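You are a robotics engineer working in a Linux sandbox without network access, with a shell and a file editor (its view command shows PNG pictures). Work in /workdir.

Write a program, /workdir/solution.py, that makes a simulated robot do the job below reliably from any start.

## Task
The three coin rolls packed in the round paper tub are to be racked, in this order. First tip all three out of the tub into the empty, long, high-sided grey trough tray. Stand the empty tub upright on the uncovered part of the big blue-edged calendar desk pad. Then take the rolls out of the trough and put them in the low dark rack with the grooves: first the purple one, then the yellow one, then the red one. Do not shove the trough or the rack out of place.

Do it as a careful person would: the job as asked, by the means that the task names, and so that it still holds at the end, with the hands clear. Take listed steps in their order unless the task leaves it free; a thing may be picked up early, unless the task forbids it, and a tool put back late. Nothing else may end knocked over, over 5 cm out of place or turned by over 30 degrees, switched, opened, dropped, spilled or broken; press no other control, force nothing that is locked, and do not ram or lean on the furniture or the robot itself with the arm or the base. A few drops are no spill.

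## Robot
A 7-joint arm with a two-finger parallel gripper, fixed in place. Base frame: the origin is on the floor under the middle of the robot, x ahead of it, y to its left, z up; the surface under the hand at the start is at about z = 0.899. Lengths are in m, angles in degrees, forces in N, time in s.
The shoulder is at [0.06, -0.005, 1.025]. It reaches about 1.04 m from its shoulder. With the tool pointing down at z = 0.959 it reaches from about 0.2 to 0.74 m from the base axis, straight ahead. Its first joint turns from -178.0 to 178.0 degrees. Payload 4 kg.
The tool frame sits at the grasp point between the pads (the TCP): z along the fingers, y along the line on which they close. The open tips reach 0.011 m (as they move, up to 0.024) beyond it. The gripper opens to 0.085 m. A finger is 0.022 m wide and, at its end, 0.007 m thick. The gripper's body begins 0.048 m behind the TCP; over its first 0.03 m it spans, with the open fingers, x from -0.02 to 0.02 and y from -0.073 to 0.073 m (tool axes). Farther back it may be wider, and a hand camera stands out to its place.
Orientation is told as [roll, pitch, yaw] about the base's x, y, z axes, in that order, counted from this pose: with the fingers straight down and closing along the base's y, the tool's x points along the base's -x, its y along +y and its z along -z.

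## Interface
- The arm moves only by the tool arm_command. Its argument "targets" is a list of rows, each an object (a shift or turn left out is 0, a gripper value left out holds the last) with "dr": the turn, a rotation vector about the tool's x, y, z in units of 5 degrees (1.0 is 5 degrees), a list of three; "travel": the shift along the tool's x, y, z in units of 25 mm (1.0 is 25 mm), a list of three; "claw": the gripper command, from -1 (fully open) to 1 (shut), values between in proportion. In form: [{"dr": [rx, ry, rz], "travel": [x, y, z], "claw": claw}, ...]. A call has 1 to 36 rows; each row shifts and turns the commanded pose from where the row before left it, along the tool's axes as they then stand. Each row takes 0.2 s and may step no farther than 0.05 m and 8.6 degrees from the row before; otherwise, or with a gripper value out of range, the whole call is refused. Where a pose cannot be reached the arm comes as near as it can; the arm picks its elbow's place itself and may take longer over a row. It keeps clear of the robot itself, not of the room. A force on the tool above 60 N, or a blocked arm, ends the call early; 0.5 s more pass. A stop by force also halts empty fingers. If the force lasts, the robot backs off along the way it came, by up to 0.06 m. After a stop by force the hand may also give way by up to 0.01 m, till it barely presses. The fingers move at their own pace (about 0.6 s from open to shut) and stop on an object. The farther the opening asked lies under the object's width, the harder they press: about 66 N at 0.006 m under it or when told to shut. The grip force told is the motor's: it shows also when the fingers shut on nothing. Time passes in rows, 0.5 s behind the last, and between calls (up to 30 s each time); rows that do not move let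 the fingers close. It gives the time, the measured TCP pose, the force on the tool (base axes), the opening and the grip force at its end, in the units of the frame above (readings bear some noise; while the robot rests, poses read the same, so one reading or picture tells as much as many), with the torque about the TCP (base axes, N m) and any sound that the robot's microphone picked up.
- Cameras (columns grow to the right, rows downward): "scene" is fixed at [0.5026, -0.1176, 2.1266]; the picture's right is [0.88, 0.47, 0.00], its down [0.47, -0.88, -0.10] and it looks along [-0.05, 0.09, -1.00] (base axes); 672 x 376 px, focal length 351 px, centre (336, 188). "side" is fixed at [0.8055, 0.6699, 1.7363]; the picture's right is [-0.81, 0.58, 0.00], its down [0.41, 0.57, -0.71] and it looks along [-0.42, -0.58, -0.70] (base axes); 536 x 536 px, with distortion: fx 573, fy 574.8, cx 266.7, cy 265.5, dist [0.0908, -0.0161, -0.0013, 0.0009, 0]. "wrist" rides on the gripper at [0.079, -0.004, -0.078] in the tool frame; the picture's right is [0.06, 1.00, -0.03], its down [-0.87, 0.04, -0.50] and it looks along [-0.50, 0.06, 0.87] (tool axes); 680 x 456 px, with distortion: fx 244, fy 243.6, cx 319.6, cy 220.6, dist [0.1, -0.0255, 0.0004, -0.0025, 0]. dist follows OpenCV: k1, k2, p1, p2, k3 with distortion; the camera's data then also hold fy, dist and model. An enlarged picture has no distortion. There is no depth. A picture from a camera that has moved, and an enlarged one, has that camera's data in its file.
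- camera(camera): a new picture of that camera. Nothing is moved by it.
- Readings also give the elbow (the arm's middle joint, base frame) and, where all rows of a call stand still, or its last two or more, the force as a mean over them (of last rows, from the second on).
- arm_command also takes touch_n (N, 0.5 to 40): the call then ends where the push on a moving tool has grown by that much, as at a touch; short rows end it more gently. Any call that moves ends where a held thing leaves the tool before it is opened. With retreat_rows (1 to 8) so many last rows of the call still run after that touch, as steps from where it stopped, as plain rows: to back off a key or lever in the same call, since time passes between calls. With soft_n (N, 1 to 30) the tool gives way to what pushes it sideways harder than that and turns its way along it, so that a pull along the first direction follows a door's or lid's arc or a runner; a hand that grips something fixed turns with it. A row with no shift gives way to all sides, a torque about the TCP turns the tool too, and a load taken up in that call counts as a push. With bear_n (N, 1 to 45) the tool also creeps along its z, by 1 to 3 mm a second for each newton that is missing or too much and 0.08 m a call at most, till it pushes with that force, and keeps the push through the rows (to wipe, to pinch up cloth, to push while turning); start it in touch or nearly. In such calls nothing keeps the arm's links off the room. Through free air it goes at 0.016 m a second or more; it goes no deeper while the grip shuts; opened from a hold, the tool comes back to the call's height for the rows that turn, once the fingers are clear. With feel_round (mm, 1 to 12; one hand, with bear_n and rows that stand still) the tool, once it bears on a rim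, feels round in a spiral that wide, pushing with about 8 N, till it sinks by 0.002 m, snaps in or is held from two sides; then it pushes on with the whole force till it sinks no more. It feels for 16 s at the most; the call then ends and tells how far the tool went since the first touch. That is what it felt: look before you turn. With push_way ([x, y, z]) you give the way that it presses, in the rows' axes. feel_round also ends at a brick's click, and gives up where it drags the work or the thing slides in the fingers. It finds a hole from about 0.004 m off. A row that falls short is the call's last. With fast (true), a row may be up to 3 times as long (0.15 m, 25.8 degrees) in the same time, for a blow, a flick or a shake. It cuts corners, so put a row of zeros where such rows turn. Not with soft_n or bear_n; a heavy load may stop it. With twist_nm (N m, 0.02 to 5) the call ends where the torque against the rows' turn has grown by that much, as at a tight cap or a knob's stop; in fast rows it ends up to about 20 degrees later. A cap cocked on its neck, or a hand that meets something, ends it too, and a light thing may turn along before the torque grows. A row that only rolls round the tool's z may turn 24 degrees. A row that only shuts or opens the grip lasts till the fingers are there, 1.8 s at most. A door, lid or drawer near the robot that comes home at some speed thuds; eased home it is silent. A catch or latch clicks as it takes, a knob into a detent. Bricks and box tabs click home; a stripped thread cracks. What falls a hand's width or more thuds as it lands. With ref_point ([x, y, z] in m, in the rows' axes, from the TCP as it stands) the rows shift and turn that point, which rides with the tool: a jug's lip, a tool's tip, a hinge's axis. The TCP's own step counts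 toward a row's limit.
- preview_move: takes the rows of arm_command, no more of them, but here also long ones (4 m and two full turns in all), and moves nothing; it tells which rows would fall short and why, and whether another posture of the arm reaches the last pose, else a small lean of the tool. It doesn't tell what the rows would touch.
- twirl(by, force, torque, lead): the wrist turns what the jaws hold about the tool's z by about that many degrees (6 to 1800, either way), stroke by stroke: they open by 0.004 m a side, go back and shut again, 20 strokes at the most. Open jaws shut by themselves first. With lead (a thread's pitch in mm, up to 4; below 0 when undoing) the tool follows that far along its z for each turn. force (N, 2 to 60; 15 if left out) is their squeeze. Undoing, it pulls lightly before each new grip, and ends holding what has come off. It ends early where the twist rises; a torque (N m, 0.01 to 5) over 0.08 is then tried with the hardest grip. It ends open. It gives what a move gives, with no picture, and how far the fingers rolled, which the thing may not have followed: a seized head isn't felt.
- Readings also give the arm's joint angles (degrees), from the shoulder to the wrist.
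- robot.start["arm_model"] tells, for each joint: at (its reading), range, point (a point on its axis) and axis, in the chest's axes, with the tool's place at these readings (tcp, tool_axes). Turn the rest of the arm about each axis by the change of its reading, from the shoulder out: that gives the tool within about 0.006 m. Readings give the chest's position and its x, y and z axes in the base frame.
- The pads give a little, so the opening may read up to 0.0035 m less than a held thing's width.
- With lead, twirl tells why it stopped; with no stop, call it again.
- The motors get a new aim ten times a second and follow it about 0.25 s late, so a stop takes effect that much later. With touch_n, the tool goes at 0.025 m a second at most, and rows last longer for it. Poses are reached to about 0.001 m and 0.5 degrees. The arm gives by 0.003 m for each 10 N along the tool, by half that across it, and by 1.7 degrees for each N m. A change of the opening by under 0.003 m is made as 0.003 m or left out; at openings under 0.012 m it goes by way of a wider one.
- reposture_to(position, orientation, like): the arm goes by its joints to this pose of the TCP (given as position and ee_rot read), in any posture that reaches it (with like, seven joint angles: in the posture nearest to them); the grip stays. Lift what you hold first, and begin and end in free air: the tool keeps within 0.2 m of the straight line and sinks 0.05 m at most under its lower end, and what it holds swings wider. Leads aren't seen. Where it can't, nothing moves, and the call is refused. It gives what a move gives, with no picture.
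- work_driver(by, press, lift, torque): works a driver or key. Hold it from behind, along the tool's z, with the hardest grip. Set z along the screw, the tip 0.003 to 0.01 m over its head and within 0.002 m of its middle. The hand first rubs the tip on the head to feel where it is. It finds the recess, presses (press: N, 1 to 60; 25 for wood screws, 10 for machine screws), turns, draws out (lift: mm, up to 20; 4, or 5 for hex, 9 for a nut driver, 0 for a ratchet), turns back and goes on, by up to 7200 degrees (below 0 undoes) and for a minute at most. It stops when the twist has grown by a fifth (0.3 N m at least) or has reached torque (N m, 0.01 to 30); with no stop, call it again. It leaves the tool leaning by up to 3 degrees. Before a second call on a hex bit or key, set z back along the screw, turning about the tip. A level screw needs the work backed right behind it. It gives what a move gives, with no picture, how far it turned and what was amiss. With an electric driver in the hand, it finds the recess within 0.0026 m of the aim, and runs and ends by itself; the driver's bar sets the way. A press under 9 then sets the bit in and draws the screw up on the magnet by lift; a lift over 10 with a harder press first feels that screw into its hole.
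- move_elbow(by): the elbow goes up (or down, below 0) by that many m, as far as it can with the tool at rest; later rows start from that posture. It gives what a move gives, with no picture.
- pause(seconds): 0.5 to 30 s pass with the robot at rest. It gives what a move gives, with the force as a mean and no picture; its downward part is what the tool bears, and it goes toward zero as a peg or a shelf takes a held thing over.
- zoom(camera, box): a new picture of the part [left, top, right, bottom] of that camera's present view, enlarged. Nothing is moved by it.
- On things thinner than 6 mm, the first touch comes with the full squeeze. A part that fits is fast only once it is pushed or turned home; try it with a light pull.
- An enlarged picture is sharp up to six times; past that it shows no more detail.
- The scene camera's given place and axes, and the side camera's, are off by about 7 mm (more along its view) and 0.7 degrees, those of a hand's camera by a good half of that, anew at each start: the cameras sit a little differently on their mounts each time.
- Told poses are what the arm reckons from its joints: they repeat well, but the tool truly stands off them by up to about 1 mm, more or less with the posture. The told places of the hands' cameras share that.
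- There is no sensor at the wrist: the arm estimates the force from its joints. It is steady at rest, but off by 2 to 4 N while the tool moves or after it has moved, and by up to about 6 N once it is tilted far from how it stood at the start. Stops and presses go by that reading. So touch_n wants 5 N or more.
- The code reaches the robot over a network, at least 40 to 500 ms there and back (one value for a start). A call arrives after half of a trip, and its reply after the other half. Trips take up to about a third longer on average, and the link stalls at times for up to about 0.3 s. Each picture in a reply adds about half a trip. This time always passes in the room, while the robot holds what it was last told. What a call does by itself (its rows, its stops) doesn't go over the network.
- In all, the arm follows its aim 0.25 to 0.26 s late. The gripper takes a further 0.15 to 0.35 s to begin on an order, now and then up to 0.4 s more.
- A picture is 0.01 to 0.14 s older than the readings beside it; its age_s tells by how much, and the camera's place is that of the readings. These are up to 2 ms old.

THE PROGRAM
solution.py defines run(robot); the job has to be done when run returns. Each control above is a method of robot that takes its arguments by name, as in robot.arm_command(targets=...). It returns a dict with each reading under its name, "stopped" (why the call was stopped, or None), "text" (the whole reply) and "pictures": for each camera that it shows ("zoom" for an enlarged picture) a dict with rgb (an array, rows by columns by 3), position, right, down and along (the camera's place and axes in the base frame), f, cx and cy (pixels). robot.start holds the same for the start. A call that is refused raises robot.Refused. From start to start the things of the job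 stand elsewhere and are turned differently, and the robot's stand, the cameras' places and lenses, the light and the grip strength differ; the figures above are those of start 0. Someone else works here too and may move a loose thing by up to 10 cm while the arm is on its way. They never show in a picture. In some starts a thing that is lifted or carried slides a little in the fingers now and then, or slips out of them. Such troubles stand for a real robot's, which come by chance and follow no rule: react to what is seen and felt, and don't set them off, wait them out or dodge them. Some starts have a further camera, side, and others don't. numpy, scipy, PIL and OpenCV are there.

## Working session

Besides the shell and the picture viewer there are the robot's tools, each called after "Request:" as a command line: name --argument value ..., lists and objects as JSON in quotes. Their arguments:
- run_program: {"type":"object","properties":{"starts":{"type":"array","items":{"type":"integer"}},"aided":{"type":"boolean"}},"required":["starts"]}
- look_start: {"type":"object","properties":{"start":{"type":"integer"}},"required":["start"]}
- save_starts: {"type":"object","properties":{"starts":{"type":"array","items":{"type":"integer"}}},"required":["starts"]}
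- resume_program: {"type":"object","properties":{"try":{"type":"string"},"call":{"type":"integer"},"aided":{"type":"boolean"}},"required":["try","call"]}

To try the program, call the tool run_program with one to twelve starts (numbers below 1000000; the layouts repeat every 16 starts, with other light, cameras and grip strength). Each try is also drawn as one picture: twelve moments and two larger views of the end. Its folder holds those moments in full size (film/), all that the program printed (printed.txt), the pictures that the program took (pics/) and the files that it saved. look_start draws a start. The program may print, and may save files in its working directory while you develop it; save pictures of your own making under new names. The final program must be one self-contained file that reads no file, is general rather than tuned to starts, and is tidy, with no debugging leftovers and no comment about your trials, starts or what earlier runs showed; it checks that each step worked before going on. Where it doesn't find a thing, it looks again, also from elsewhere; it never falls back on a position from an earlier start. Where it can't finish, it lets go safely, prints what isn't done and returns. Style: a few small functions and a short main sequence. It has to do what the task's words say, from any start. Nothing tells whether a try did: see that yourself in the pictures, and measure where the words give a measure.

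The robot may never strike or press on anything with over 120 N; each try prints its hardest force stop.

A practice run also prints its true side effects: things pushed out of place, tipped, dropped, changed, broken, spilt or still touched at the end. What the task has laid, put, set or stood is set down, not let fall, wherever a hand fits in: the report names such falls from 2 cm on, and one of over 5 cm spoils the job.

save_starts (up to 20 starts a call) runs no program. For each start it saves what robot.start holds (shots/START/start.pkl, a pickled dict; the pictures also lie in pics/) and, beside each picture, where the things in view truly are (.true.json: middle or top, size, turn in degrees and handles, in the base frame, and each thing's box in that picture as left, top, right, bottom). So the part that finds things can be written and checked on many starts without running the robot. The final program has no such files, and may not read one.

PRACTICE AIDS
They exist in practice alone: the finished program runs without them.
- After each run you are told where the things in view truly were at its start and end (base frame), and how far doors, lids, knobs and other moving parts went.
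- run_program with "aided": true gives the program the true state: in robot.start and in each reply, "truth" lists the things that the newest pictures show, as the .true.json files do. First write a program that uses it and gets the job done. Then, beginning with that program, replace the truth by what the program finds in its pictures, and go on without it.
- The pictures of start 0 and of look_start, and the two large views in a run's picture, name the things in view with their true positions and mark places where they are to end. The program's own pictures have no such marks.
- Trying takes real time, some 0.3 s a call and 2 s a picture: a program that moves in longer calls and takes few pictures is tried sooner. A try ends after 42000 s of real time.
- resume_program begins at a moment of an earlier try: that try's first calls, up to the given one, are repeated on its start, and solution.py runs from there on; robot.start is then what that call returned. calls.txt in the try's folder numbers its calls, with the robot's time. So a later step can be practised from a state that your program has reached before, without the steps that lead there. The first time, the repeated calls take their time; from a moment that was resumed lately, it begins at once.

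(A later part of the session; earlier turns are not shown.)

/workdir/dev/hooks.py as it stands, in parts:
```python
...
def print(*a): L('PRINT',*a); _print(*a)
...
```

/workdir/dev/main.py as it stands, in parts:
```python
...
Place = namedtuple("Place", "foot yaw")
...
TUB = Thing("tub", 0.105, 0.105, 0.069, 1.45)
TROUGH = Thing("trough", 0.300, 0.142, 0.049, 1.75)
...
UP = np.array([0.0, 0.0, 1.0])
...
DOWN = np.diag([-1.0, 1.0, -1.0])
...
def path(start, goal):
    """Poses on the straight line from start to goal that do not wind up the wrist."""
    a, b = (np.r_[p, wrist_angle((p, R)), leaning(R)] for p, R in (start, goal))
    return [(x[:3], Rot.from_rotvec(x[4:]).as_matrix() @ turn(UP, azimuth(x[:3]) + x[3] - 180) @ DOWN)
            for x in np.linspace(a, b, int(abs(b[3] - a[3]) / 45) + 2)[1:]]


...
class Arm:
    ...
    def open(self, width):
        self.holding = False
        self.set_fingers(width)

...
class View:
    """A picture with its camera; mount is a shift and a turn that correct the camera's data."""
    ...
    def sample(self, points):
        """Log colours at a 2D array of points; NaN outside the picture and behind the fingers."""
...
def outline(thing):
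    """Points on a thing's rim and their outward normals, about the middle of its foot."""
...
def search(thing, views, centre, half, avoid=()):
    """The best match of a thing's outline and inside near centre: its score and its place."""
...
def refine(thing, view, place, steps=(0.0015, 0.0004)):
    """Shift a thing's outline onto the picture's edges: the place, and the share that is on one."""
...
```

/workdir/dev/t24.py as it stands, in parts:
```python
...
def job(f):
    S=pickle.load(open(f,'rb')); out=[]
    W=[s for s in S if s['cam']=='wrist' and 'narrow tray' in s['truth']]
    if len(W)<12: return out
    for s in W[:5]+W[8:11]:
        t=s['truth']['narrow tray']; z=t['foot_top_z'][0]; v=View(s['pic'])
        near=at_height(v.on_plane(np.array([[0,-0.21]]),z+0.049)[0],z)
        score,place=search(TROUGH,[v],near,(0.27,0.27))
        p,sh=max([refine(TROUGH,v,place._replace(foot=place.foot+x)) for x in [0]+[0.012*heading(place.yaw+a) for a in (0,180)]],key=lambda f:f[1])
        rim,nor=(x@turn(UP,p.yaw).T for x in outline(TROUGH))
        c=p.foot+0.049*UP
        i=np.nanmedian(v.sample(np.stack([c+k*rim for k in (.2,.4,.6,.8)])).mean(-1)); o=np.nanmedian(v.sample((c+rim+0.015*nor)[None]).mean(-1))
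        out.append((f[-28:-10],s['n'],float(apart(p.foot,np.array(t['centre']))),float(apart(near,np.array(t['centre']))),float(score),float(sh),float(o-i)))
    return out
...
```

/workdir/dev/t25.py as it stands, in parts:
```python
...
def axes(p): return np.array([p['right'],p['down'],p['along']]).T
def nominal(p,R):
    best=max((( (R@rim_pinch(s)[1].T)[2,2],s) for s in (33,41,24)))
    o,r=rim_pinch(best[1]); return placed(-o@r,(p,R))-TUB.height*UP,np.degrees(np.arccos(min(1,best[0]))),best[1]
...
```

```bash
cd /workdir && cat > dev/t26.py <<'E'
import sys,glob,pickle,json,re,numpy as np,cv2
sys.path.insert(0,'/workdir/dev')
from t25 import *
R=pickle.load(open('/tmp/t25.pkl','rb'))
def load(d,n):
    p=json.load(open(f'{d}/pics/{n}_wrist.json')); p['rgb']=cv2.imread(f'{d}/pics/{n}_wrist.png')[...,::-1]; return p
d='/workdir/runs/061_start655022'; A0=axes(load(d,'000'))
p=load('/workdir/runs/062_start655022','197'); Rr=axes(p)@A0.T@DOWN; cam=Rr.T@(np.array(p['position'])-[0.4305, 0.0811, 1.0445])
X=[]
for n,p in [(197,p)]+[(n,load(d,n)) for n in (195,244,279)]:
    Rr=axes(p)@A0.T@DOWN; foot,dev,sl=nominal(p['position']-Rr@cam,Rr); X.append(('655022',n,p,foot,dev,sl,np.zeros(3),-1))
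pickle.dump(X+R,open('/tmp/t26.pkl','wb'))
np.set_printoptions(precision=2,suppress=True,linewidth=200)
def norm(v,foot):
    pl,sh=refine(TUB,v,Place(foot,0)); vis=np.isfinite(v.sample((pl.foot+outline(TUB)[0]+TUB.height*UP)[None])).mean()
    return sh/max(vis,.01)
for k,(d,n,pic,foot,dev,sl,off,tilt) in enumerate(X+R):
    v=View(pic); sh=np.array([norm(v,foot-s*UP) for s in np.arange(-0.005,0.046,0.005)])
    if k<4 or sh.argmax()>3 or sh[:4].max()<0.93 or k%20==0: print(d,n,'dev %.1f'%dev,sl,(1000*off).round(),tilt,sh,sh.argmax()*5-5)
E
python dev/t26.py
```

```text
655022 197 dev 0.0 24 [0. 0. 0.] -1 [0.36 0.32 0.42 0.43 0.47 0.44 0.48 0.52 0.55 0.56 0.52] 40
655022 195 dev 0.0 24 [0. 0. 0.] -1 [0.31 0.34 0.35 0.37 0.4  0.43 0.44 0.48 0.52 0.54 0.59] 45
655022 244 dev 0.0 33 [0. 0. 0.] -1 [0.77 0.78 0.79 0.71 0.64 0.56 0.57 0.72 0.74 0.78 0.77] 5
655022 279 dev 0.0 33 [0. 0. 0.] -1 [0.77 0.78 0.79 0.69 0.59 0.71 0.71 0.69 0.66 0.63 0.64] 5
runs/030_start45 25 dev 0.6 33 [ 7.  2. -8.] 13 [0.64 0.64 0.67 0.69 0.65 0.65 0.41 0.51 0.52 0.51 0.52] 10
runs/030_start48 27 dev 0.0 33 [ 1. -0.  1.] 1 [0.79 0.8  0.81 0.81 0.71 0.7  0.68 0.65 0.72 0.76 0.73] 10
runs/030_start49 25 dev 0.5 33 [1. 1. 4.] 1 [0.75 0.77 0.76 0.77 0.6  0.61 0.62 0.62 0.65 0.65 0.68] 0
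runs/030_start58 27 dev 0.3 33 [ 0. -1.  2.] 1 [0.73 0.69 0.68 0.67 0.68 0.68 0.67 0.69 0.64 0.6  0.56] -5
runs/030_start60 36 dev 0.5 33 [ 2. -0.  1.] 1 [0.75 0.79 0.8  0.79 0.81 0.56 0.58 0.59 0.6  0.72 0.74] 15
runs/030_start62 25 dev 0.0 33 [ 1. -0.  1.] 1 [0.75 0.74 0.76 0.73 0.7  0.67 0.69 0.7  0.71 0.71 0.7 ] 5
runs/032_start50 24 dev 0.0 33 [-0.  0.  2.] 1 [0.73 0.75 0.75 0.78 0.64 0.49 0.71 0.73 0.7  0.74 0.76] 10
runs/032_start50 28 dev 0.0 33 [1. 0. 1.] 1 [0.74 0.76 0.77 0.69 0.61 0.51 0.46 0.46 0.45 0.37 0.43] 5
runs/032_start51 24 dev 0.0 33 [1. 0. 1.] 1 [0.75 0.81 0.78 0.62 0.68 0.67 0.76 0.78 0.77 0.74 0.74] 0
runs/032_start51 43 dev 0.0 33 [ 2. -1.  1.] 1 [0.77 0.76 0.73 0.65 0.63 0.69 0.78 0.75 0.79 0.76 0.79] 45
runs/032_start51 47 dev 0.0 33 [ 2. -1.  1.] 2 [0.79 0.78 0.72 0.6  0.5  0.44 0.37 0.38 0.64 0.65 0.64] -5
runs/032_start52 24 dev 0.9 33 [ 7. -1. -3.] 9 [0.74 0.76 0.75 0.73 0.51 0.51 0.51 0.58 0.56 0.57 0.63] 0
runs/032_start52 28 dev 1.0 33 [ 8. -3. -0.] 9 [0.76 0.74 0.69 0.51 0.4  0.4  0.39 0.52 0.55 0.51 0.54] -5
runs/032_start53 24 dev 0.7 33 [ 2. -1.  1.] 1 [0.76 0.77 0.63 0.64 0.65 0.66 0.77 0.67 0.65 0.8  0.81] 45
runs/032_start53 28 dev 0.4 33 [ 1. -0.  1.] 1 [0.73 0.67 0.54 0.4  0.39 0.36 0.33 0.35 0.64 0.63 0.62] -5
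runs/032_start54 26 dev 0.4 33 [1. 0. 1.] 1 [0.79 0.78 0.55 0.6  0.68 0.62 0.7  0.75 0.78 0.72 0.75] -5
runs/032_start54 30 dev 0.4 33 [ 1. -1.  2.] 2 [0.72 0.71 0.55 0.43 0.38 0.38 0.38 0.48 0.47 0.47 0.48] -5
runs/032_start59 24 dev 0.0 33 [1. 0. 1.] 1 [0.73 0.79 0.8  0.81 0.75 0.72 0.76 0.7  0.71 0.71 0.72] 10
runs/032_start59 28 dev 0.6 33 [1. 0. 1.] 1 [0.79 0.79 0.77 0.71 0.61 0.54 0.44 0.39 0.41 0.48 0.61] 0
runs/035_start55 26 dev 0.0 33 [ 1. -0.  1.] 2 [0.78 0.79 0.8  0.75 0.77 0.72 0.65 0.63 0.68 0.68 0.67] 5
runs/035_start55 30 dev 0.0 33 [ 1. -1.  1.] 2 [0.78 0.79 0.8  0.75 0.62 0.56 0.58 0.48 0.45 0.39 0.33] 5
runs/035_start56 24 dev 0.0 33 [0. 0. 2.] 1 [0.8  0.82 0.79 0.78 0.76 0.64 0.69 0.68 0.7  0.75 0.76] 0
runs/035_start56 28 dev 0.7 33 [4. 1. 1.] 5 [0.8  0.81 0.71 0.69 0.51 0.46 0.44 0.44 0.44 0.54 0.58] 0
runs/035_start57 24 dev 0.0 33 [2. 1. 1.] 1 [0.62 0.81 0.8  0.81 0.74 0.62 0.62 0.65 0.62 0.71 0.72] 0
runs/035_start57 28 dev 0.0 33 [ 1. -0.  1.] 1 [0.64 0.8  0.8  0.65 0.59 0.44 0.43 0.4  0.38 0.4  0.38] 5
runs/035_start63 40 dev 0.4 33 [  5.  -1. -10.] 2 [0.55 0.6  0.65 0.81 0.8  0.81 0.41 0.5  0.46 0.47 0.65] 10
runs/035_start63 44 dev 0.4 33 [ 6. -2. -8.] 4 [0.53 0.75 0.79 0.81 0.73 0.63 0.55 0.45 0.4  0.57 0.6 ] 10
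runs/035_start64 24 dev 0.0 33 [ 5.  2. -1.] 7 [0.69 0.73 0.75 0.78 0.79 0.67 0.53 0.64 0.65 0.66 0.6 ] 15
runs/035_start64 28 dev 0.4 33 [10.  2. -1.] 14 [0.7  0.77 0.74 0.7  0.63 0.47 0.39 0.4  0.5  0.44 0.54] 0
runs/035_start65 24 dev 0.0 33 [ 0. -0.  2.] 1 [0.73 0.79 0.8  0.8  0.55 0.59 0.57 0.58 0.64 0.68 0.69] 10
runs/035_start65 28 dev 0.2 33 [ 0. -0.  2.] 1 [0.67 0.81 0.81 0.74 0.65 0.54 0.45 0.42 0.42 0.3  0.3 ] 5
runs/035_start66 24 dev 0.0 33 [1. 2. 2.] 1 [0.75 0.76 0.76 0.73 0.68 0.65 0.69 0.74 0.78 0.77 0.75] 35
runs/035_start66 28 dev 0.7 33 [1. 0. 2.] 2 [0.77 0.76 0.66 0.63 0.53 0.4  0.42 0.33 0.56 0.57 0.67] -5
runs/035_start67 24 dev 0.7 33 [ 1. -1.  1.] 1 [0.72 0.74 0.73 0.75 0.75 0.74 0.67 0.72 0.73 0.73 0.76] 45
runs/035_start67 28 dev 0.0 33 [ 1. -1.  1.] 1 [0.72 0.73 0.76 0.75 0.75 0.72 0.64 0.59 0.47 0.46 0.47] 5
runs/035_start68 24 dev 0.5 33 [ 1. -0.  3.] 1 [0.76 0.77 0.76 0.77 0.6  0.64 0.73 0.76 0.73 0.72 0.68] 0
runs/035_start68 28 dev 0.8 33 [ 0. -0.  1.] 2 [0.73 0.77 0.76 0.75 0.65 0.51 0.44 0.39 0.33 0.51 0.53] 0
runs/035_start69 24 dev 0.4 33 [ 1. -0. -0.] 1 [0.78 0.79 0.79 0.78 0.65 0.62 0.65 0.66 0.66 0.71 0.76] 5
runs/035_start69 28 dev 0.5 33 [ 1.  0. -0.] 1 [0.78 0.76 0.76 0.72 0.6  0.47 0.39 0.39 0.39 0.56 0.59] -5
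runs/035_start70 24 dev 0.4 33 [ 4. -2. -1.] 4 [0.77 0.78 0.77 0.72 0.7  0.59 0.66 0.64 0.66 0.66 0.69] 0
runs/035_start70 28 dev 0.0 33 [ 6. -3. -1.] 8 [0.77 0.76 0.74 0.67 0.49 0.46 0.42 0.4  0.43 0.53 0.57] -5
runs/036_start61 24 dev 0.8 33 [1. 0. 2.] 0 [0.81 0.78 0.71 0.62 0.58 0.61 0.63 0.75 0.76 0.73 0.76] -5
runs/036_start61 28 dev 0.0 33 [3. 0. 2.] 4 [0.78 0.67 0.58 0.5  0.47 0.4  0.43 0.4  0.4  0.64 0.63] -5
runs/036_start71 26 dev 0.0 33 [-1.  0.  1.] 1 [0.65 0.8  0.8  0.81 0.8  0.72 0.57 0.56 0.62 0.65 0.66] 10
runs/036_start71 30 dev 0.0 33 [ 1. -0.  2.] 2 [0.77 0.8  0.79 0.72 0.68 0.58 0.51 0.45 0.42 0.45 0.44] 0
runs/036_start72 24 dev 0.2 33 [ 1.  1. -1.] 0 [0.75 0.78 0.77 0.78 0.71 0.7  0.71 0.68 0.7  0.76 0.78] 45
runs/036_start72 28 dev 0.2 33 [ 1. -0.  1.] 2 [0.77 0.78 0.7  0.69 0.41 0.48 0.43 0.45 0.49 0.56 0.56] 0
runs/036_start73 24 dev 0.8 33 [-1. -0.  2.] 1 [0.8  0.8  0.78 0.78 0.63 0.63 0.63 0.66 0.68 0.71 0.69] 0
runs/036_start73 28 dev 0.7 33 [2. 0. 2.] 4 [0.8  0.8  0.68 0.72 0.57 0.55 0.52 0.46 0.48 0.57 0.62] 0
runs/036_start74 24 dev 0.0 33 [ 1. -1.  1.] 1 [0.76 0.73 0.71 0.7  0.67 0.69 0.69 0.72 0.7  0.72 0.72] -5
runs/036_start74 28 dev 0.0 33 [ 1. -1.  2.] 2 [0.76 0.7  0.49 0.46 0.44 0.43 0.45 0.63 0.66 0.65 0.66] -5
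runs/036_start75 24 dev 0.5 33 [1. 1. 1.] 1 [0.75 0.76 0.77 0.79 0.63 0.62 0.68 0.78 0.76 0.79 0.78] 10
runs/036_start75 28 dev 0.0 33 [ 0. -1.  2.] 1 [0.75 0.78 0.7  0.67 0.53 0.48 0.44 0.46 0.47 0.46 0.4 ] 0
runs/036_start76 24 dev 0.0 33 [ 0. -1.  1.] 1 [0.69 0.7  0.73 0.76 0.75 0.74 0.66 0.69 0.7  0.72 0.74] 10
runs/036_start76 28 dev 0.0 33 [ 1. -1.  2.] 1 [0.64 0.72 0.71 0.74 0.73 0.72 0.69 0.55 0.42 0.42 0.43] 10
runs/036_start77 24 dev 0.0 33 [ 0. -0.  1.] 0 [0.78 0.77 0.78 0.78 0.7  0.58 0.58 0.58 0.67 0.74 0.74] 10
runs/036_start77 28 dev 0.0 33 [ 0. -0.  3.] 1 [0.78 0.79 0.71 0.69 0.52 0.46 0.41 0.39 0.34 0.39 0.49] 0
runs/036_start78 24 dev 0.0 33 [ 8. -4. -8.] 8 [0.71 0.74 0.76 0.77 0.79 0.62 0.55 0.61 0.62 0.57 0.58] 15
runs/036_start78 28 dev 0.3 33 [ 9. -7. -7.] 10 [0.77 0.78 0.75 0.72 0.61 0.45 0.43 0.5  0.54 0.6  0.62] 0
runs/036_start79 28 dev 0.0 33 [ 0.  1. -1.] 1 [0.76 0.75 0.78 0.75 0.71 0.65 0.66 0.63 0.75 0.76 0.75] 5
runs/036_start79 32 dev 0.0 33 [4. 0. 0.] 5 [0.75 0.76 0.72 0.7  0.59 0.52 0.48 0.44 0.51 0.61 0.6 ] 0
runs/036_start80 30 dev 0.0 33 [ 0. -0.  1.] 1 [0.75 0.77 0.75 0.77 0.71 0.71 0.71 0.73 0.75 0.72 0.74] 0
runs/036_start80 34 dev 0.3 33 [ 1. -0.  2.] 2 [0.76 0.77 0.73 0.63 0.62 0.47 0.41 0.43 0.42 0.56 0.56] 0
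runs/036_start81 24 dev 0.0 33 [1. 1. 1.] 1 [0.72 0.73 0.74 0.76 0.67 0.67 0.72 0.71 0.72 0.72 0.71] 10
runs/036_start81 28 dev 0.0 33 [1. 1. 2.] 2 [0.74 0.76 0.75 0.75 0.66 0.52 0.47 0.44 0.42 0.55 0.56] 0
runs/037_start82 38 dev 0.7 33 [2. 1. 2.] 1 [0.82 0.8  0.79 0.63 0.53 0.61 0.61 0.61 0.65 0.67 0.6 ] -5
runs/037_start82 42 dev 0.9 33 [1. 0. 2.] 2 [0.81 0.72 0.58 0.47 0.41 0.38 0.39 0.4  0.38 0.63 0.62] -5
runs/037_start83 67 dev 0.0 33 [-1. -2.  7.] 1 [0.74 0.71 0.66 0.67 0.67 0.65 0.67 0.7  0.72 0.75 0.72] 40
runs/037_start83 71 dev 0.6 33 [0. 0. 6.] 1 [0.74 0.71 0.55 0.48 0.44 0.39 0.35 0.36 0.38 0.4  0.41] -5
runs/037_start84 24 dev 0.8 33 [1. 0. 1.] 1 [0.78 0.79 0.75 0.78 0.65 0.71 0.77 0.75 0.7  0.72 0.82] 45
runs/037_start84 28 dev 0.8 33 [ 1. -1.  2.] 2 [0.8  0.81 0.69 0.68 0.46 0.43 0.45 0.39 0.33 0.34 0.36] 0
runs/037_start85 28 dev 0.2 33 [ 3. -0.  1.] 1 [0.75 0.81 0.79 0.79 0.58 0.63 0.65 0.66 0.64 0.68 0.72] 0
runs/037_start85 32 dev 0.4 33 [ 3. -1.  1.] 2 [0.81 0.81 0.74 0.54 0.5  0.44 0.43 0.42 0.36 0.63 0.69] 0
runs/037_start86 45 dev 0.0 33 [ 3. -2. -0.] 3 [0.73 0.76 0.77 0.78 0.75 0.53 0.52 0.52 0.54 0.63 0.64] 10
runs/037_start86 49 dev 0.4 33 [ 6. -4. -0.] 7 [0.74 0.78 0.79 0.71 0.56 0.56 0.48 0.43 0.41 0.48 0.43] 5
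runs/037_start87 26 dev 0.0 33 [ 7.  2. -6.] 10 [0.55 0.55 0.57 0.63 0.69 0.8  0.68 0.43 0.46 0.46 0.46] 20
runs/037_start87 47 dev 0.6 33 [-0.  1.  4.] 0 [0.68 0.82 0.82 0.81 0.76 0.57 0.58 0.57 0.58 0.69 0.65] 5
runs/037_start87 51 dev 0.3 33 [1. 0. 4.] 2 [0.78 0.82 0.79 0.73 0.57 0.61 0.4  0.41 0.43 0.42 0.4 ] 0
runs/039_start76 48 dev 0.0 33 [ 0. -1.  1.] 1 [0.7  0.72 0.73 0.72 0.75 0.75 0.66 0.7  0.7  0.74 0.71] 20
runs/039_start76 52 dev 0.4 33 [ 1. -0.  3.] 1 [0.69 0.74 0.75 0.74 0.75 0.68 0.61 0.51 0.46 0.41 0.59] 15
runs/039_start82 48 dev 0.5 33 [1. 0. 0.] 1 [0.79 0.8  0.78 0.62 0.41 0.61 0.63 0.62 0.69 0.68 0.74] 0
runs/039_start82 52 dev 0.9 33 [1. 1. 1.] 2 [0.79 0.81 0.68 0.51 0.41 0.38 0.37 0.33 0.58 0.61 0.66] 0
runs/039_start87 48 dev 0.2 33 [ 1. -0.  0.] 1 [0.69 0.69 0.81 0.78 0.82 0.77 0.62 0.61 0.61 0.64 0.72] 15
runs/039_start87 52 dev 0.2 33 [ 2. -1.  1.] 2 [0.74 0.8  0.81 0.77 0.66 0.65 0.53 0.45 0.41 0.38 0.34] 5
runs/039_start88 47 dev 0.7 33 [ 0. -0.  1.] 1 [0.57 0.67 0.75 0.76 0.73 0.74 0.71 0.72 0.71 0.73 0.71] 10
runs/039_start88 51 dev 0.7 33 [ 1. -1.  2.] 2 [0.52 0.7  0.75 0.76 0.77 0.74 0.7  0.59 0.39 0.32 0.42] 15
runs/039_start89 48 dev 0.6 33 [ 2. -0.  0.] 1 [0.77 0.8  0.8  0.76 0.72 0.64 0.67 0.68 0.73 0.74 0.7 ] 5
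runs/039_start89 52 dev 0.7 33 [ 2. -1.  0.] 2 [0.79 0.8  0.77 0.65 0.55 0.43 0.46 0.47 0.47 0.47 0.49] 0
runs/039_start90 48 dev 0.0 33 [1. 1. 1.] 0 [0.74 0.8  0.81 0.78 0.53 0.56 0.62 0.64 0.65 0.62 0.65] 5
runs/039_start90 52 dev 0.6 33 [ 1. -1.  2.] 2 [0.8  0.79 0.78 0.74 0.57 0.47 0.32 0.46 0.47 0.63 0.65] -5
runs/040_start61 48 dev 0.1 33 [1. 0. 1.] 1 [0.81 0.78 0.76 0.53 0.58 0.6  0.65 0.73 0.65 0.73 0.72] -5
runs/040_start61 52 dev 0.2 33 [1. 0. 1.] 1 [0.81 0.7  0.58 0.5  0.46 0.4  0.38 0.4  0.66 0.69 0.62] -5
runs/040_start73 48 dev 1.0 33 [ 0. -1.  1.] 1 [0.8  0.8  0.81 0.77 0.61 0.63 0.65 0.65 0.63 0.7  0.74] 5
runs/040_start73 52 dev 0.0 33 [ 2. -1.  0.] 3 [0.81 0.81 0.69 0.79 0.65 0.49 0.44 0.38 0.37 0.48 0.6 ] -5
uns/043_start146 74 dev 0.0 33 [ 1.  0. -2.] 3 [0.69 0.73 0.75 0.75 0.77 0.43 0.45 0.67 0.69 0.7  0.69] 15
uns/043_start146 78 dev 0.5 33 [ 6. -1. -1.] 6 [0.75 0.76 0.73 0.67 0.56 0.47 0.41 0.53 0.55 0.58 0.58] 0
uns/043_start147 87 dev 0.6 33 [ 1. -0.  5.] 1 [0.74 0.73 0.59 0.46 0.46 0.65 0.79 0.8  0.8  0.79 0.79] 35
uns/043_start147 91 dev 0.7 33 [ 2. -2.  5.] 3 [0.74 0.65 0.7  0.57 0.48 0.48 0.43 0.36 0.4  0.43 0.43] -5
uns/043_start148 48 dev 1.2 33 [ 4. -0.  1.] 5 [0.78 0.79 0.76 0.77 0.65 0.67 0.71 0.73 0.72 0.69 0.71] 0
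uns/043_start148 52 dev 0.4 33 [ 6. -1.  1.] 9 [0.79 0.79 0.66 0.53 0.52 0.41 0.43 0.6  0.6  0.61 0.62] 0
uns/043_start149 48 dev 0.0 33 [ 3.  1. -0.] 2 [0.73 0.75 0.76 0.63 0.65 0.65 0.66 0.65 0.62 0.6  0.65] 5
uns/043_start149 52 dev 0.5 33 [ 2. -0.  0.] 2 [0.75 0.74 0.71 0.52 0.36 0.36 0.35 0.55 0.54 0.57 0.6 ] -5
uns/043_start150 75 dev 0.1 33 [ 1. -1.  0.] 1 [0.71 0.8  0.82 0.76 0.54 0.51 0.54 0.53 0.54 0.64 0.63] 5
uns/043_start150 79 dev 0.2 33 [ 1. -1.  1.] 1 [0.75 0.8  0.78 0.69 0.49 0.47 0.42 0.42 0.38 0.34 0.35] 0
uns/043_start151 48 dev 0.2 33 [ 1. -0.  2.] 1 [0.81 0.8  0.71 0.53 0.59 0.61 0.59 0.59 0.59 0.57 0.59] -5
uns/043_start151 103 dev 0.1 24 [4. 0. 6.] 1 [0.81 0.67 0.43 0.43 0.45 0.52 0.49 0.58 0.43 0.45 0.47] -5
uns/043_start151 107 dev 0.3 24 [4. 0. 6.] 1 [0.77 0.58 0.46 0.43 0.43 0.39 0.38 0.39 0.55 0.42 0.51] -5
uns/047_start204 48 dev 0.0 33 [ 1. -0.  2.] 1 [0.8  0.8  0.79 0.56 0.59 0.6  0.62 0.6  0.61 0.63 0.64] 0
uns/047_start204 53 dev 0.4 33 [ 1. -1.  3.] 2 [0.8  0.69 0.54 0.47 0.37 0.42 0.41 0.49 0.63 0.66 0.68] -5
uns/047_start220 48 dev 0.5 33 [ 0. -1. -1.] 1 [0.75 0.74 0.73 0.64 0.64 0.69 0.69 0.7  0.7  0.75 0.71] -5
uns/047_start220 53 dev 0.3 33 [ 1. -0.  0.] 2 [0.75 0.74 0.71 0.68 0.54 0.43 0.42 0.42 0.59 0.58 0.59] -5
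uns/047_start236 48 dev 0.0 33 [ 0. -0. -0.] 0 [0.76 0.73 0.74 0.65 0.64 0.67 0.71 0.72 0.74 0.71 0.76] -5
uns/047_start236 53 dev 0.5 33 [ 0. -1. -0.] 1 [0.76 0.73 0.7  0.56 0.51 0.45 0.45 0.43 0.62 0.6  0.57] -5
s/047_start70012 48 dev 0.0 33 [ 1. -1.  3.] 1 [0.82 0.8  0.71 0.57 0.61 0.62 0.62 0.6  0.57 0.62 0.64] -5
s/047_start70012 53 dev 0.0 33 [ 1. -1.  4.] 2 [0.8  0.8  0.68 0.57 0.45 0.41 0.4  0.57 0.62 0.68 0.7 ] -5
s/047_start70014 48 dev 0.0 33 [ 1. -2. -1.] 1 [0.81 0.8  0.82 0.57 0.52 0.54 0.54 0.55 0.55 0.58 0.54] 5
s/047_start70014 53 dev 0.0 33 [ 0. -2.  0.] 2 [0.79 0.82 0.75 0.67 0.46 0.46 0.45 0.41 0.56 0.6  0.62] 0
runs/047_start76 48 dev 0.0 33 [ 0. -1.  1.] 1 [0.69 0.7  0.73 0.76 0.75 0.74 0.66 0.67 0.67 0.68 0.74] 10
runs/047_start76 53 dev 0.4 33 [ 1. -1.  1.] 1 [0.69 0.7  0.71 0.74 0.76 0.72 0.7  0.6  0.44 0.42 0.43] 15
uns/054_start147 48 dev 0.5 33 [ 2. -1.  1.] 1 [0.75 0.76 0.77 0.65 0.75 0.77 0.72 0.71 0.7  0.72 0.79] 45
uns/054_start147 53 dev 0.9 33 [ 2. -1.  1.] 2 [0.77 0.71 0.61 0.52 0.48 0.42 0.41 0.38 0.48 0.44 0.45] -5
/054_start310001 52 dev 0.7 33 [ 0. -0.  1.] 1 [0.82 0.81 0.81 0.77 0.55 0.55 0.6  0.58 0.63 0.66 0.73] -5
/054_start310001 57 dev 0.6 33 [ 1. -1.  2.] 1 [0.8  0.82 0.76 0.58 0.53 0.47 0.38 0.39 0.36 0.36 0.35] 0
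runs/054_start45 48 dev 0.7 33 [ 8.  4. -9.] 14 [0.57 0.56 0.57 0.62 0.68 0.62 0.46 0.43 0.44 0.46 0.47] 15
runs/054_start45 53 dev 0.0 33 [12.  1. -2.] 13 [0.67 0.75 0.67 0.68 0.43 0.37 0.39 0.41 0.45 0.48 0.48] 0
runs/054_start53 48 dev 0.5 33 [ 1. -1.  1.] 1 [0.76 0.75 0.71 0.7  0.69 0.66 0.7  0.72 0.72 0.8  0.8 ] 45
runs/054_start53 53 dev 0.4 33 [ 2. -0.  2.] 2 [0.69 0.62 0.48 0.43 0.34 0.32 0.31 0.33 0.62 0.6  0.63] -5
runs/054_start64 48 dev 0.4 33 [1. 1. 3.] 1 [0.75 0.76 0.77 0.76 0.76 0.56 0.73 0.76 0.75 0.77 0.76] 5
runs/054_start64 53 dev 0.0 33 [6. 2. 1.] 9 [0.76 0.77 0.7  0.66 0.48 0.45 0.43 0.44 0.48 0.53 0.5 ] 0
runs/054_start72 48 dev 0.0 33 [ 2.  1. -1.] 1 [0.75 0.76 0.77 0.79 0.63 0.63 0.63 0.75 0.75 0.76 0.8 ] 45
runs/054_start72 53 dev 0.3 33 [ 1. -1.  0.] 2 [0.77 0.76 0.7  0.59 0.53 0.48 0.44 0.41 0.44 0.64 0.62] -5
runs/054_start73 48 dev 0.9 33 [-0. -2.  2.] 1 [0.78 0.8  0.78 0.8  0.57 0.56 0.58 0.64 0.73 0.7  0.77] 0
runs/054_start73 53 dev 0.7 33 [ 2. -2.  3.] 4 [0.8  0.81 0.69 0.65 0.61 0.51 0.4  0.41 0.42 0.65 0.69] 0
runs/054_start86 48 dev 0.8 33 [ 0.  0. -0.] 1 [0.67 0.75 0.78 0.79 0.79 0.61 0.59 0.57 0.77 0.72 0.75] 15
runs/054_start86 53 dev 0.0 33 [0. 0. 1.] 1 [0.67 0.74 0.79 0.76 0.68 0.62 0.53 0.48 0.45 0.45 0.41] 5
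uns/059_start147 48 dev 0.9 33 [ 3. -2.  0.] 5 [0.76 0.77 0.71 0.67 0.65 0.57 0.59 0.61 0.64 0.63 0.65] 0
uns/059_start147 53 dev 0.7 33 [ 3. -3.  1.] 5 [0.76 0.7  0.68 0.6  0.53 0.47 0.47 0.43 0.43 0.45 0.45] -5
/059_start310001 52 dev 0.6 33 [ 3.  0. -0.] 3 [0.73 0.82 0.83 0.78 0.52 0.5  0.63 0.66 0.65 0.68 0.65] 5
/059_start310001 57 dev 0.4 33 [ 7. -1. -1.] 9 [0.7  0.79 0.81 0.66 0.43 0.41 0.41 0.41 0.39 0.38 0.42] 5
runs/059_start45 48 dev 0.6 33 [ 9. -0. -8.] 15 [0.54 0.56 0.59 0.63 0.67 0.57 0.46 0.48 0.52 0.55 0.55] 15
runs/059_start45 53 dev 0.8 33 [11. -4. -1.] 13 [0.7  0.75 0.72 0.68 0.4  0.42 0.35 0.46 0.46 0.48 0.48] 0
runs/059_start53 48 dev 0.8 33 [ 1. -1.  1.] 1 [0.75 0.78 0.61 0.69 0.72 0.73 0.72 0.73 0.71 0.61 0.76] 0
runs/059_start53 53 dev 0.6 33 [ 1. -0.  1.] 1 [0.76 0.72 0.67 0.44 0.46 0.4  0.38 0.38 0.39 0.67 0.63] -5
runs/059_start64 48 dev 0.0 33 [ 3.  1. -1.] 3 [0.73 0.76 0.75 0.76 0.75 0.72 0.62 0.62 0.63 0.59 0.61] 0
runs/059_start64 53 dev 0.0 33 [ 4. -0. -0.] 6 [0.72 0.73 0.75 0.76 0.7  0.67 0.52 0.47 0.39 0.58 0.58] 10
runs/059_start72 48 dev 0.0 33 [ 0. -0. -1.] 0 [0.75 0.78 0.77 0.72 0.73 0.74 0.73 0.73 0.76 0.74 0.76] 0
runs/059_start72 53 dev 0.0 33 [2. 0. 1.] 2 [0.76 0.75 0.61 0.55 0.4  0.39 0.43 0.38 0.32 0.53 0.5 ] -5
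runs/059_start73 48 dev 0.9 33 [ 2. -1.  2.] 3 [0.8  0.8  0.78 0.8  0.61 0.59 0.59 0.6  0.59 0.6  0.6 ] 0
runs/059_start73 53 dev 0.9 33 [ 5. -2.  1.] 8 [0.79 0.79 0.66 0.5  0.46 0.41 0.54 0.54 0.6  0.61 0.59] 0
runs/059_start85 50 dev 0.0 33 [2. 1. 1.] 0 [0.75 0.81 0.82 0.75 0.58 0.57 0.56 0.67 0.58 0.7  0.73] 5
runs/059_start85 55 dev 0.0 33 [ 1. -1.  1.] 1 [0.79 0.81 0.8  0.7  0.52 0.48 0.45 0.39 0.4  0.35 0.7 ] 0
runs/059_start86 48 dev 0.3 33 [1. 1. 1.] 1 [0.67 0.74 0.76 0.79 0.72 0.61 0.59 0.59 0.66 0.78 0.73] 10
runs/059_start86 53 dev 0.0 33 [0. 0. 2.] 2 [0.69 0.74 0.75 0.75 0.69 0.58 0.53 0.47 0.44 0.44 0.43] 5
```

```bash
cd /workdir && python - <<'E'
import re
s=open('dev/t24.py').read()
s=s.replace("        score,place=search(TROUGH,[v],near,(0.27,0.27))\n","        try: score,place=search(TROUGH,[v],near,(0.27,0.27))\n        except Exception as e:\n            print(f,s['n'],near,repr(e)[:60]); continue\n")
open('dev/t24.py','w').write(s)
E
time python -W ignore dev/t24.py | tail -5
python - <<'E'
import pickle,numpy as np
R=pickle.load(open('/tmp/t24.pkl','rb'))
A=np.array([r[2:] for r in R])
tr=(A[:,0]<0.006)&(A[:,1]<0.04); fa=A[:,0]>0.1
for n,m in (('true',tr),('false',fa)):
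    print(n,m.sum(),'sum',np.percentile(A[m,2]+A[m,3],[0,1,5,50,95,99,100]).round(2),'dark',np.nanpercentile(A[m,4],[0,1,5,50,95,99,100]).round(2))
for r in sorted([r for r in R if r[2]>0.1],key=lambda r:-r[4]-r[5])[:8]: print(r[:2],np.round(r[2:],2))
E
```

```text
true 95 sum [1.92 1.96 2.17 2.51 2.72 2.79 2.79] dark [-0.05 -0.01  0.12  0.26  0.44  0.48  0.52]
false 475 sum [0.79 0.82 0.94 1.36 1.83 1.91 1.95] dark [-1.07 -0.8  -0.48 -0.15  0.68  0.79  0.84]
('r/runs/039_start88', 13) [ 0.41  0.43  1.28  0.67 -0.14]
('r/runs/039_start89', 14) [ 0.39  0.42  1.32  0.63 -0.16]
('r/runs/036_start76', 6) [ 0.45  0.46  1.26  0.67 -0.1 ]
('r/runs/039_start76', 14) [ 0.45  0.46  1.25  0.67 -0.09]
('uns/046_start70012', 14) [ 0.34  0.42  1.23  0.69 -1.07]
('r/runs/030_start60', 6) [ 0.45  0.46  1.25  0.65 -0.4 ]
('r/runs/030_start45', 6) [ 0.41  0.4   1.23  0.66 -0.21]
('r/runs/035_start55', 6) [ 0.42  0.44  1.22  0.66 -0.2 ]
real	4m20.394s
user	8m22.878s
sys	0m10.698s
```

```bash
cd /workdir && python - <<'E'
import pickle,numpy as np,glob,cv2
R=pickle.load(open('/tmp/t24.pkl','rb'))
F=[r for r in R if r[2]>0.1]
a=sorted([r for r in F if r[6]>-0.07],key=lambda r:-r[4]-r[5])[:6]
b=sorted([r for r in R if r[2]<0.006 and r[3]<0.04],key=lambda r:r[4]+r[5])[:5]
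c=sorted([r for r in R if r[2]<0.006 and r[3]<0.04],key=lambda r:r[6])[:4]
for g in (a,b,c):
    for r in g: print(r[:2],np.round(r[2:],2))
    print()
ims=[]
for r in sorted(F,key=lambda r:-r[4]-r[5])[0:5:2]+[a[0],b[0],c[0]]:
    f=[x for x in glob.glob('/workdir/runs/0[3-5]*/shots.pkl') if x[-28:-10]==r[0]][0]
    ims.append(cv2.resize([s for s in pickle.load(open(f,'rb')) if s['n']==r[1]][0]['pic']['rgb'][...,::-1],None,fx=.6,fy=.6))
cv2.imwrite('/tmp/m.png',np.vstack([np.hstack(ims[:3]),np.hstack(ims[3:])]))
E
```

```text
('r/runs/035_start66', 6) [ 0.43  0.47  1.31  0.52 -0.03]
('r/runs/036_start77', 6) [ 0.42  0.45  1.23  0.51 -0.04]
('r/runs/035_start57', 41) [0.33 0.35 1.07 0.64 0.66]
('r/runs/037_start83', 10) [ 0.49  0.44  1.22  0.48 -0.03]
('r/runs/037_start84', 39) [0.41 0.48 1.09 0.61 0.01]
('r/runs/036_start78', 6) [ 0.36  0.38  1.19  0.5  -0.07]

('r/runs/039_start90', 81) [0.   0.01 1.04 0.88 0.11]
('r/runs/035_start63', 27) [0.   0.02 1.32 0.64 0.17]
('r/runs/039_start90', 27) [ 0.    0.01  1.23  0.79 -0.01]
('r/runs/059_start45', 82) [0.   0.01 1.35 0.8  0.22]
('r/runs/030_start60', 11) [ 0.    0.01  1.32  0.84 -0.05]

('r/runs/030_start60', 11) [ 0.    0.01  1.32  0.84 -0.05]
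('r/runs/039_start90', 27) [ 0.    0.01  1.23  0.79 -0.01]
('r/runs/036_start79', 15) [0.   0.02 1.64 0.99 0.08]
('r/runs/032_start51', 11) [0.   0.01 1.65 0.99 0.1 ]
```

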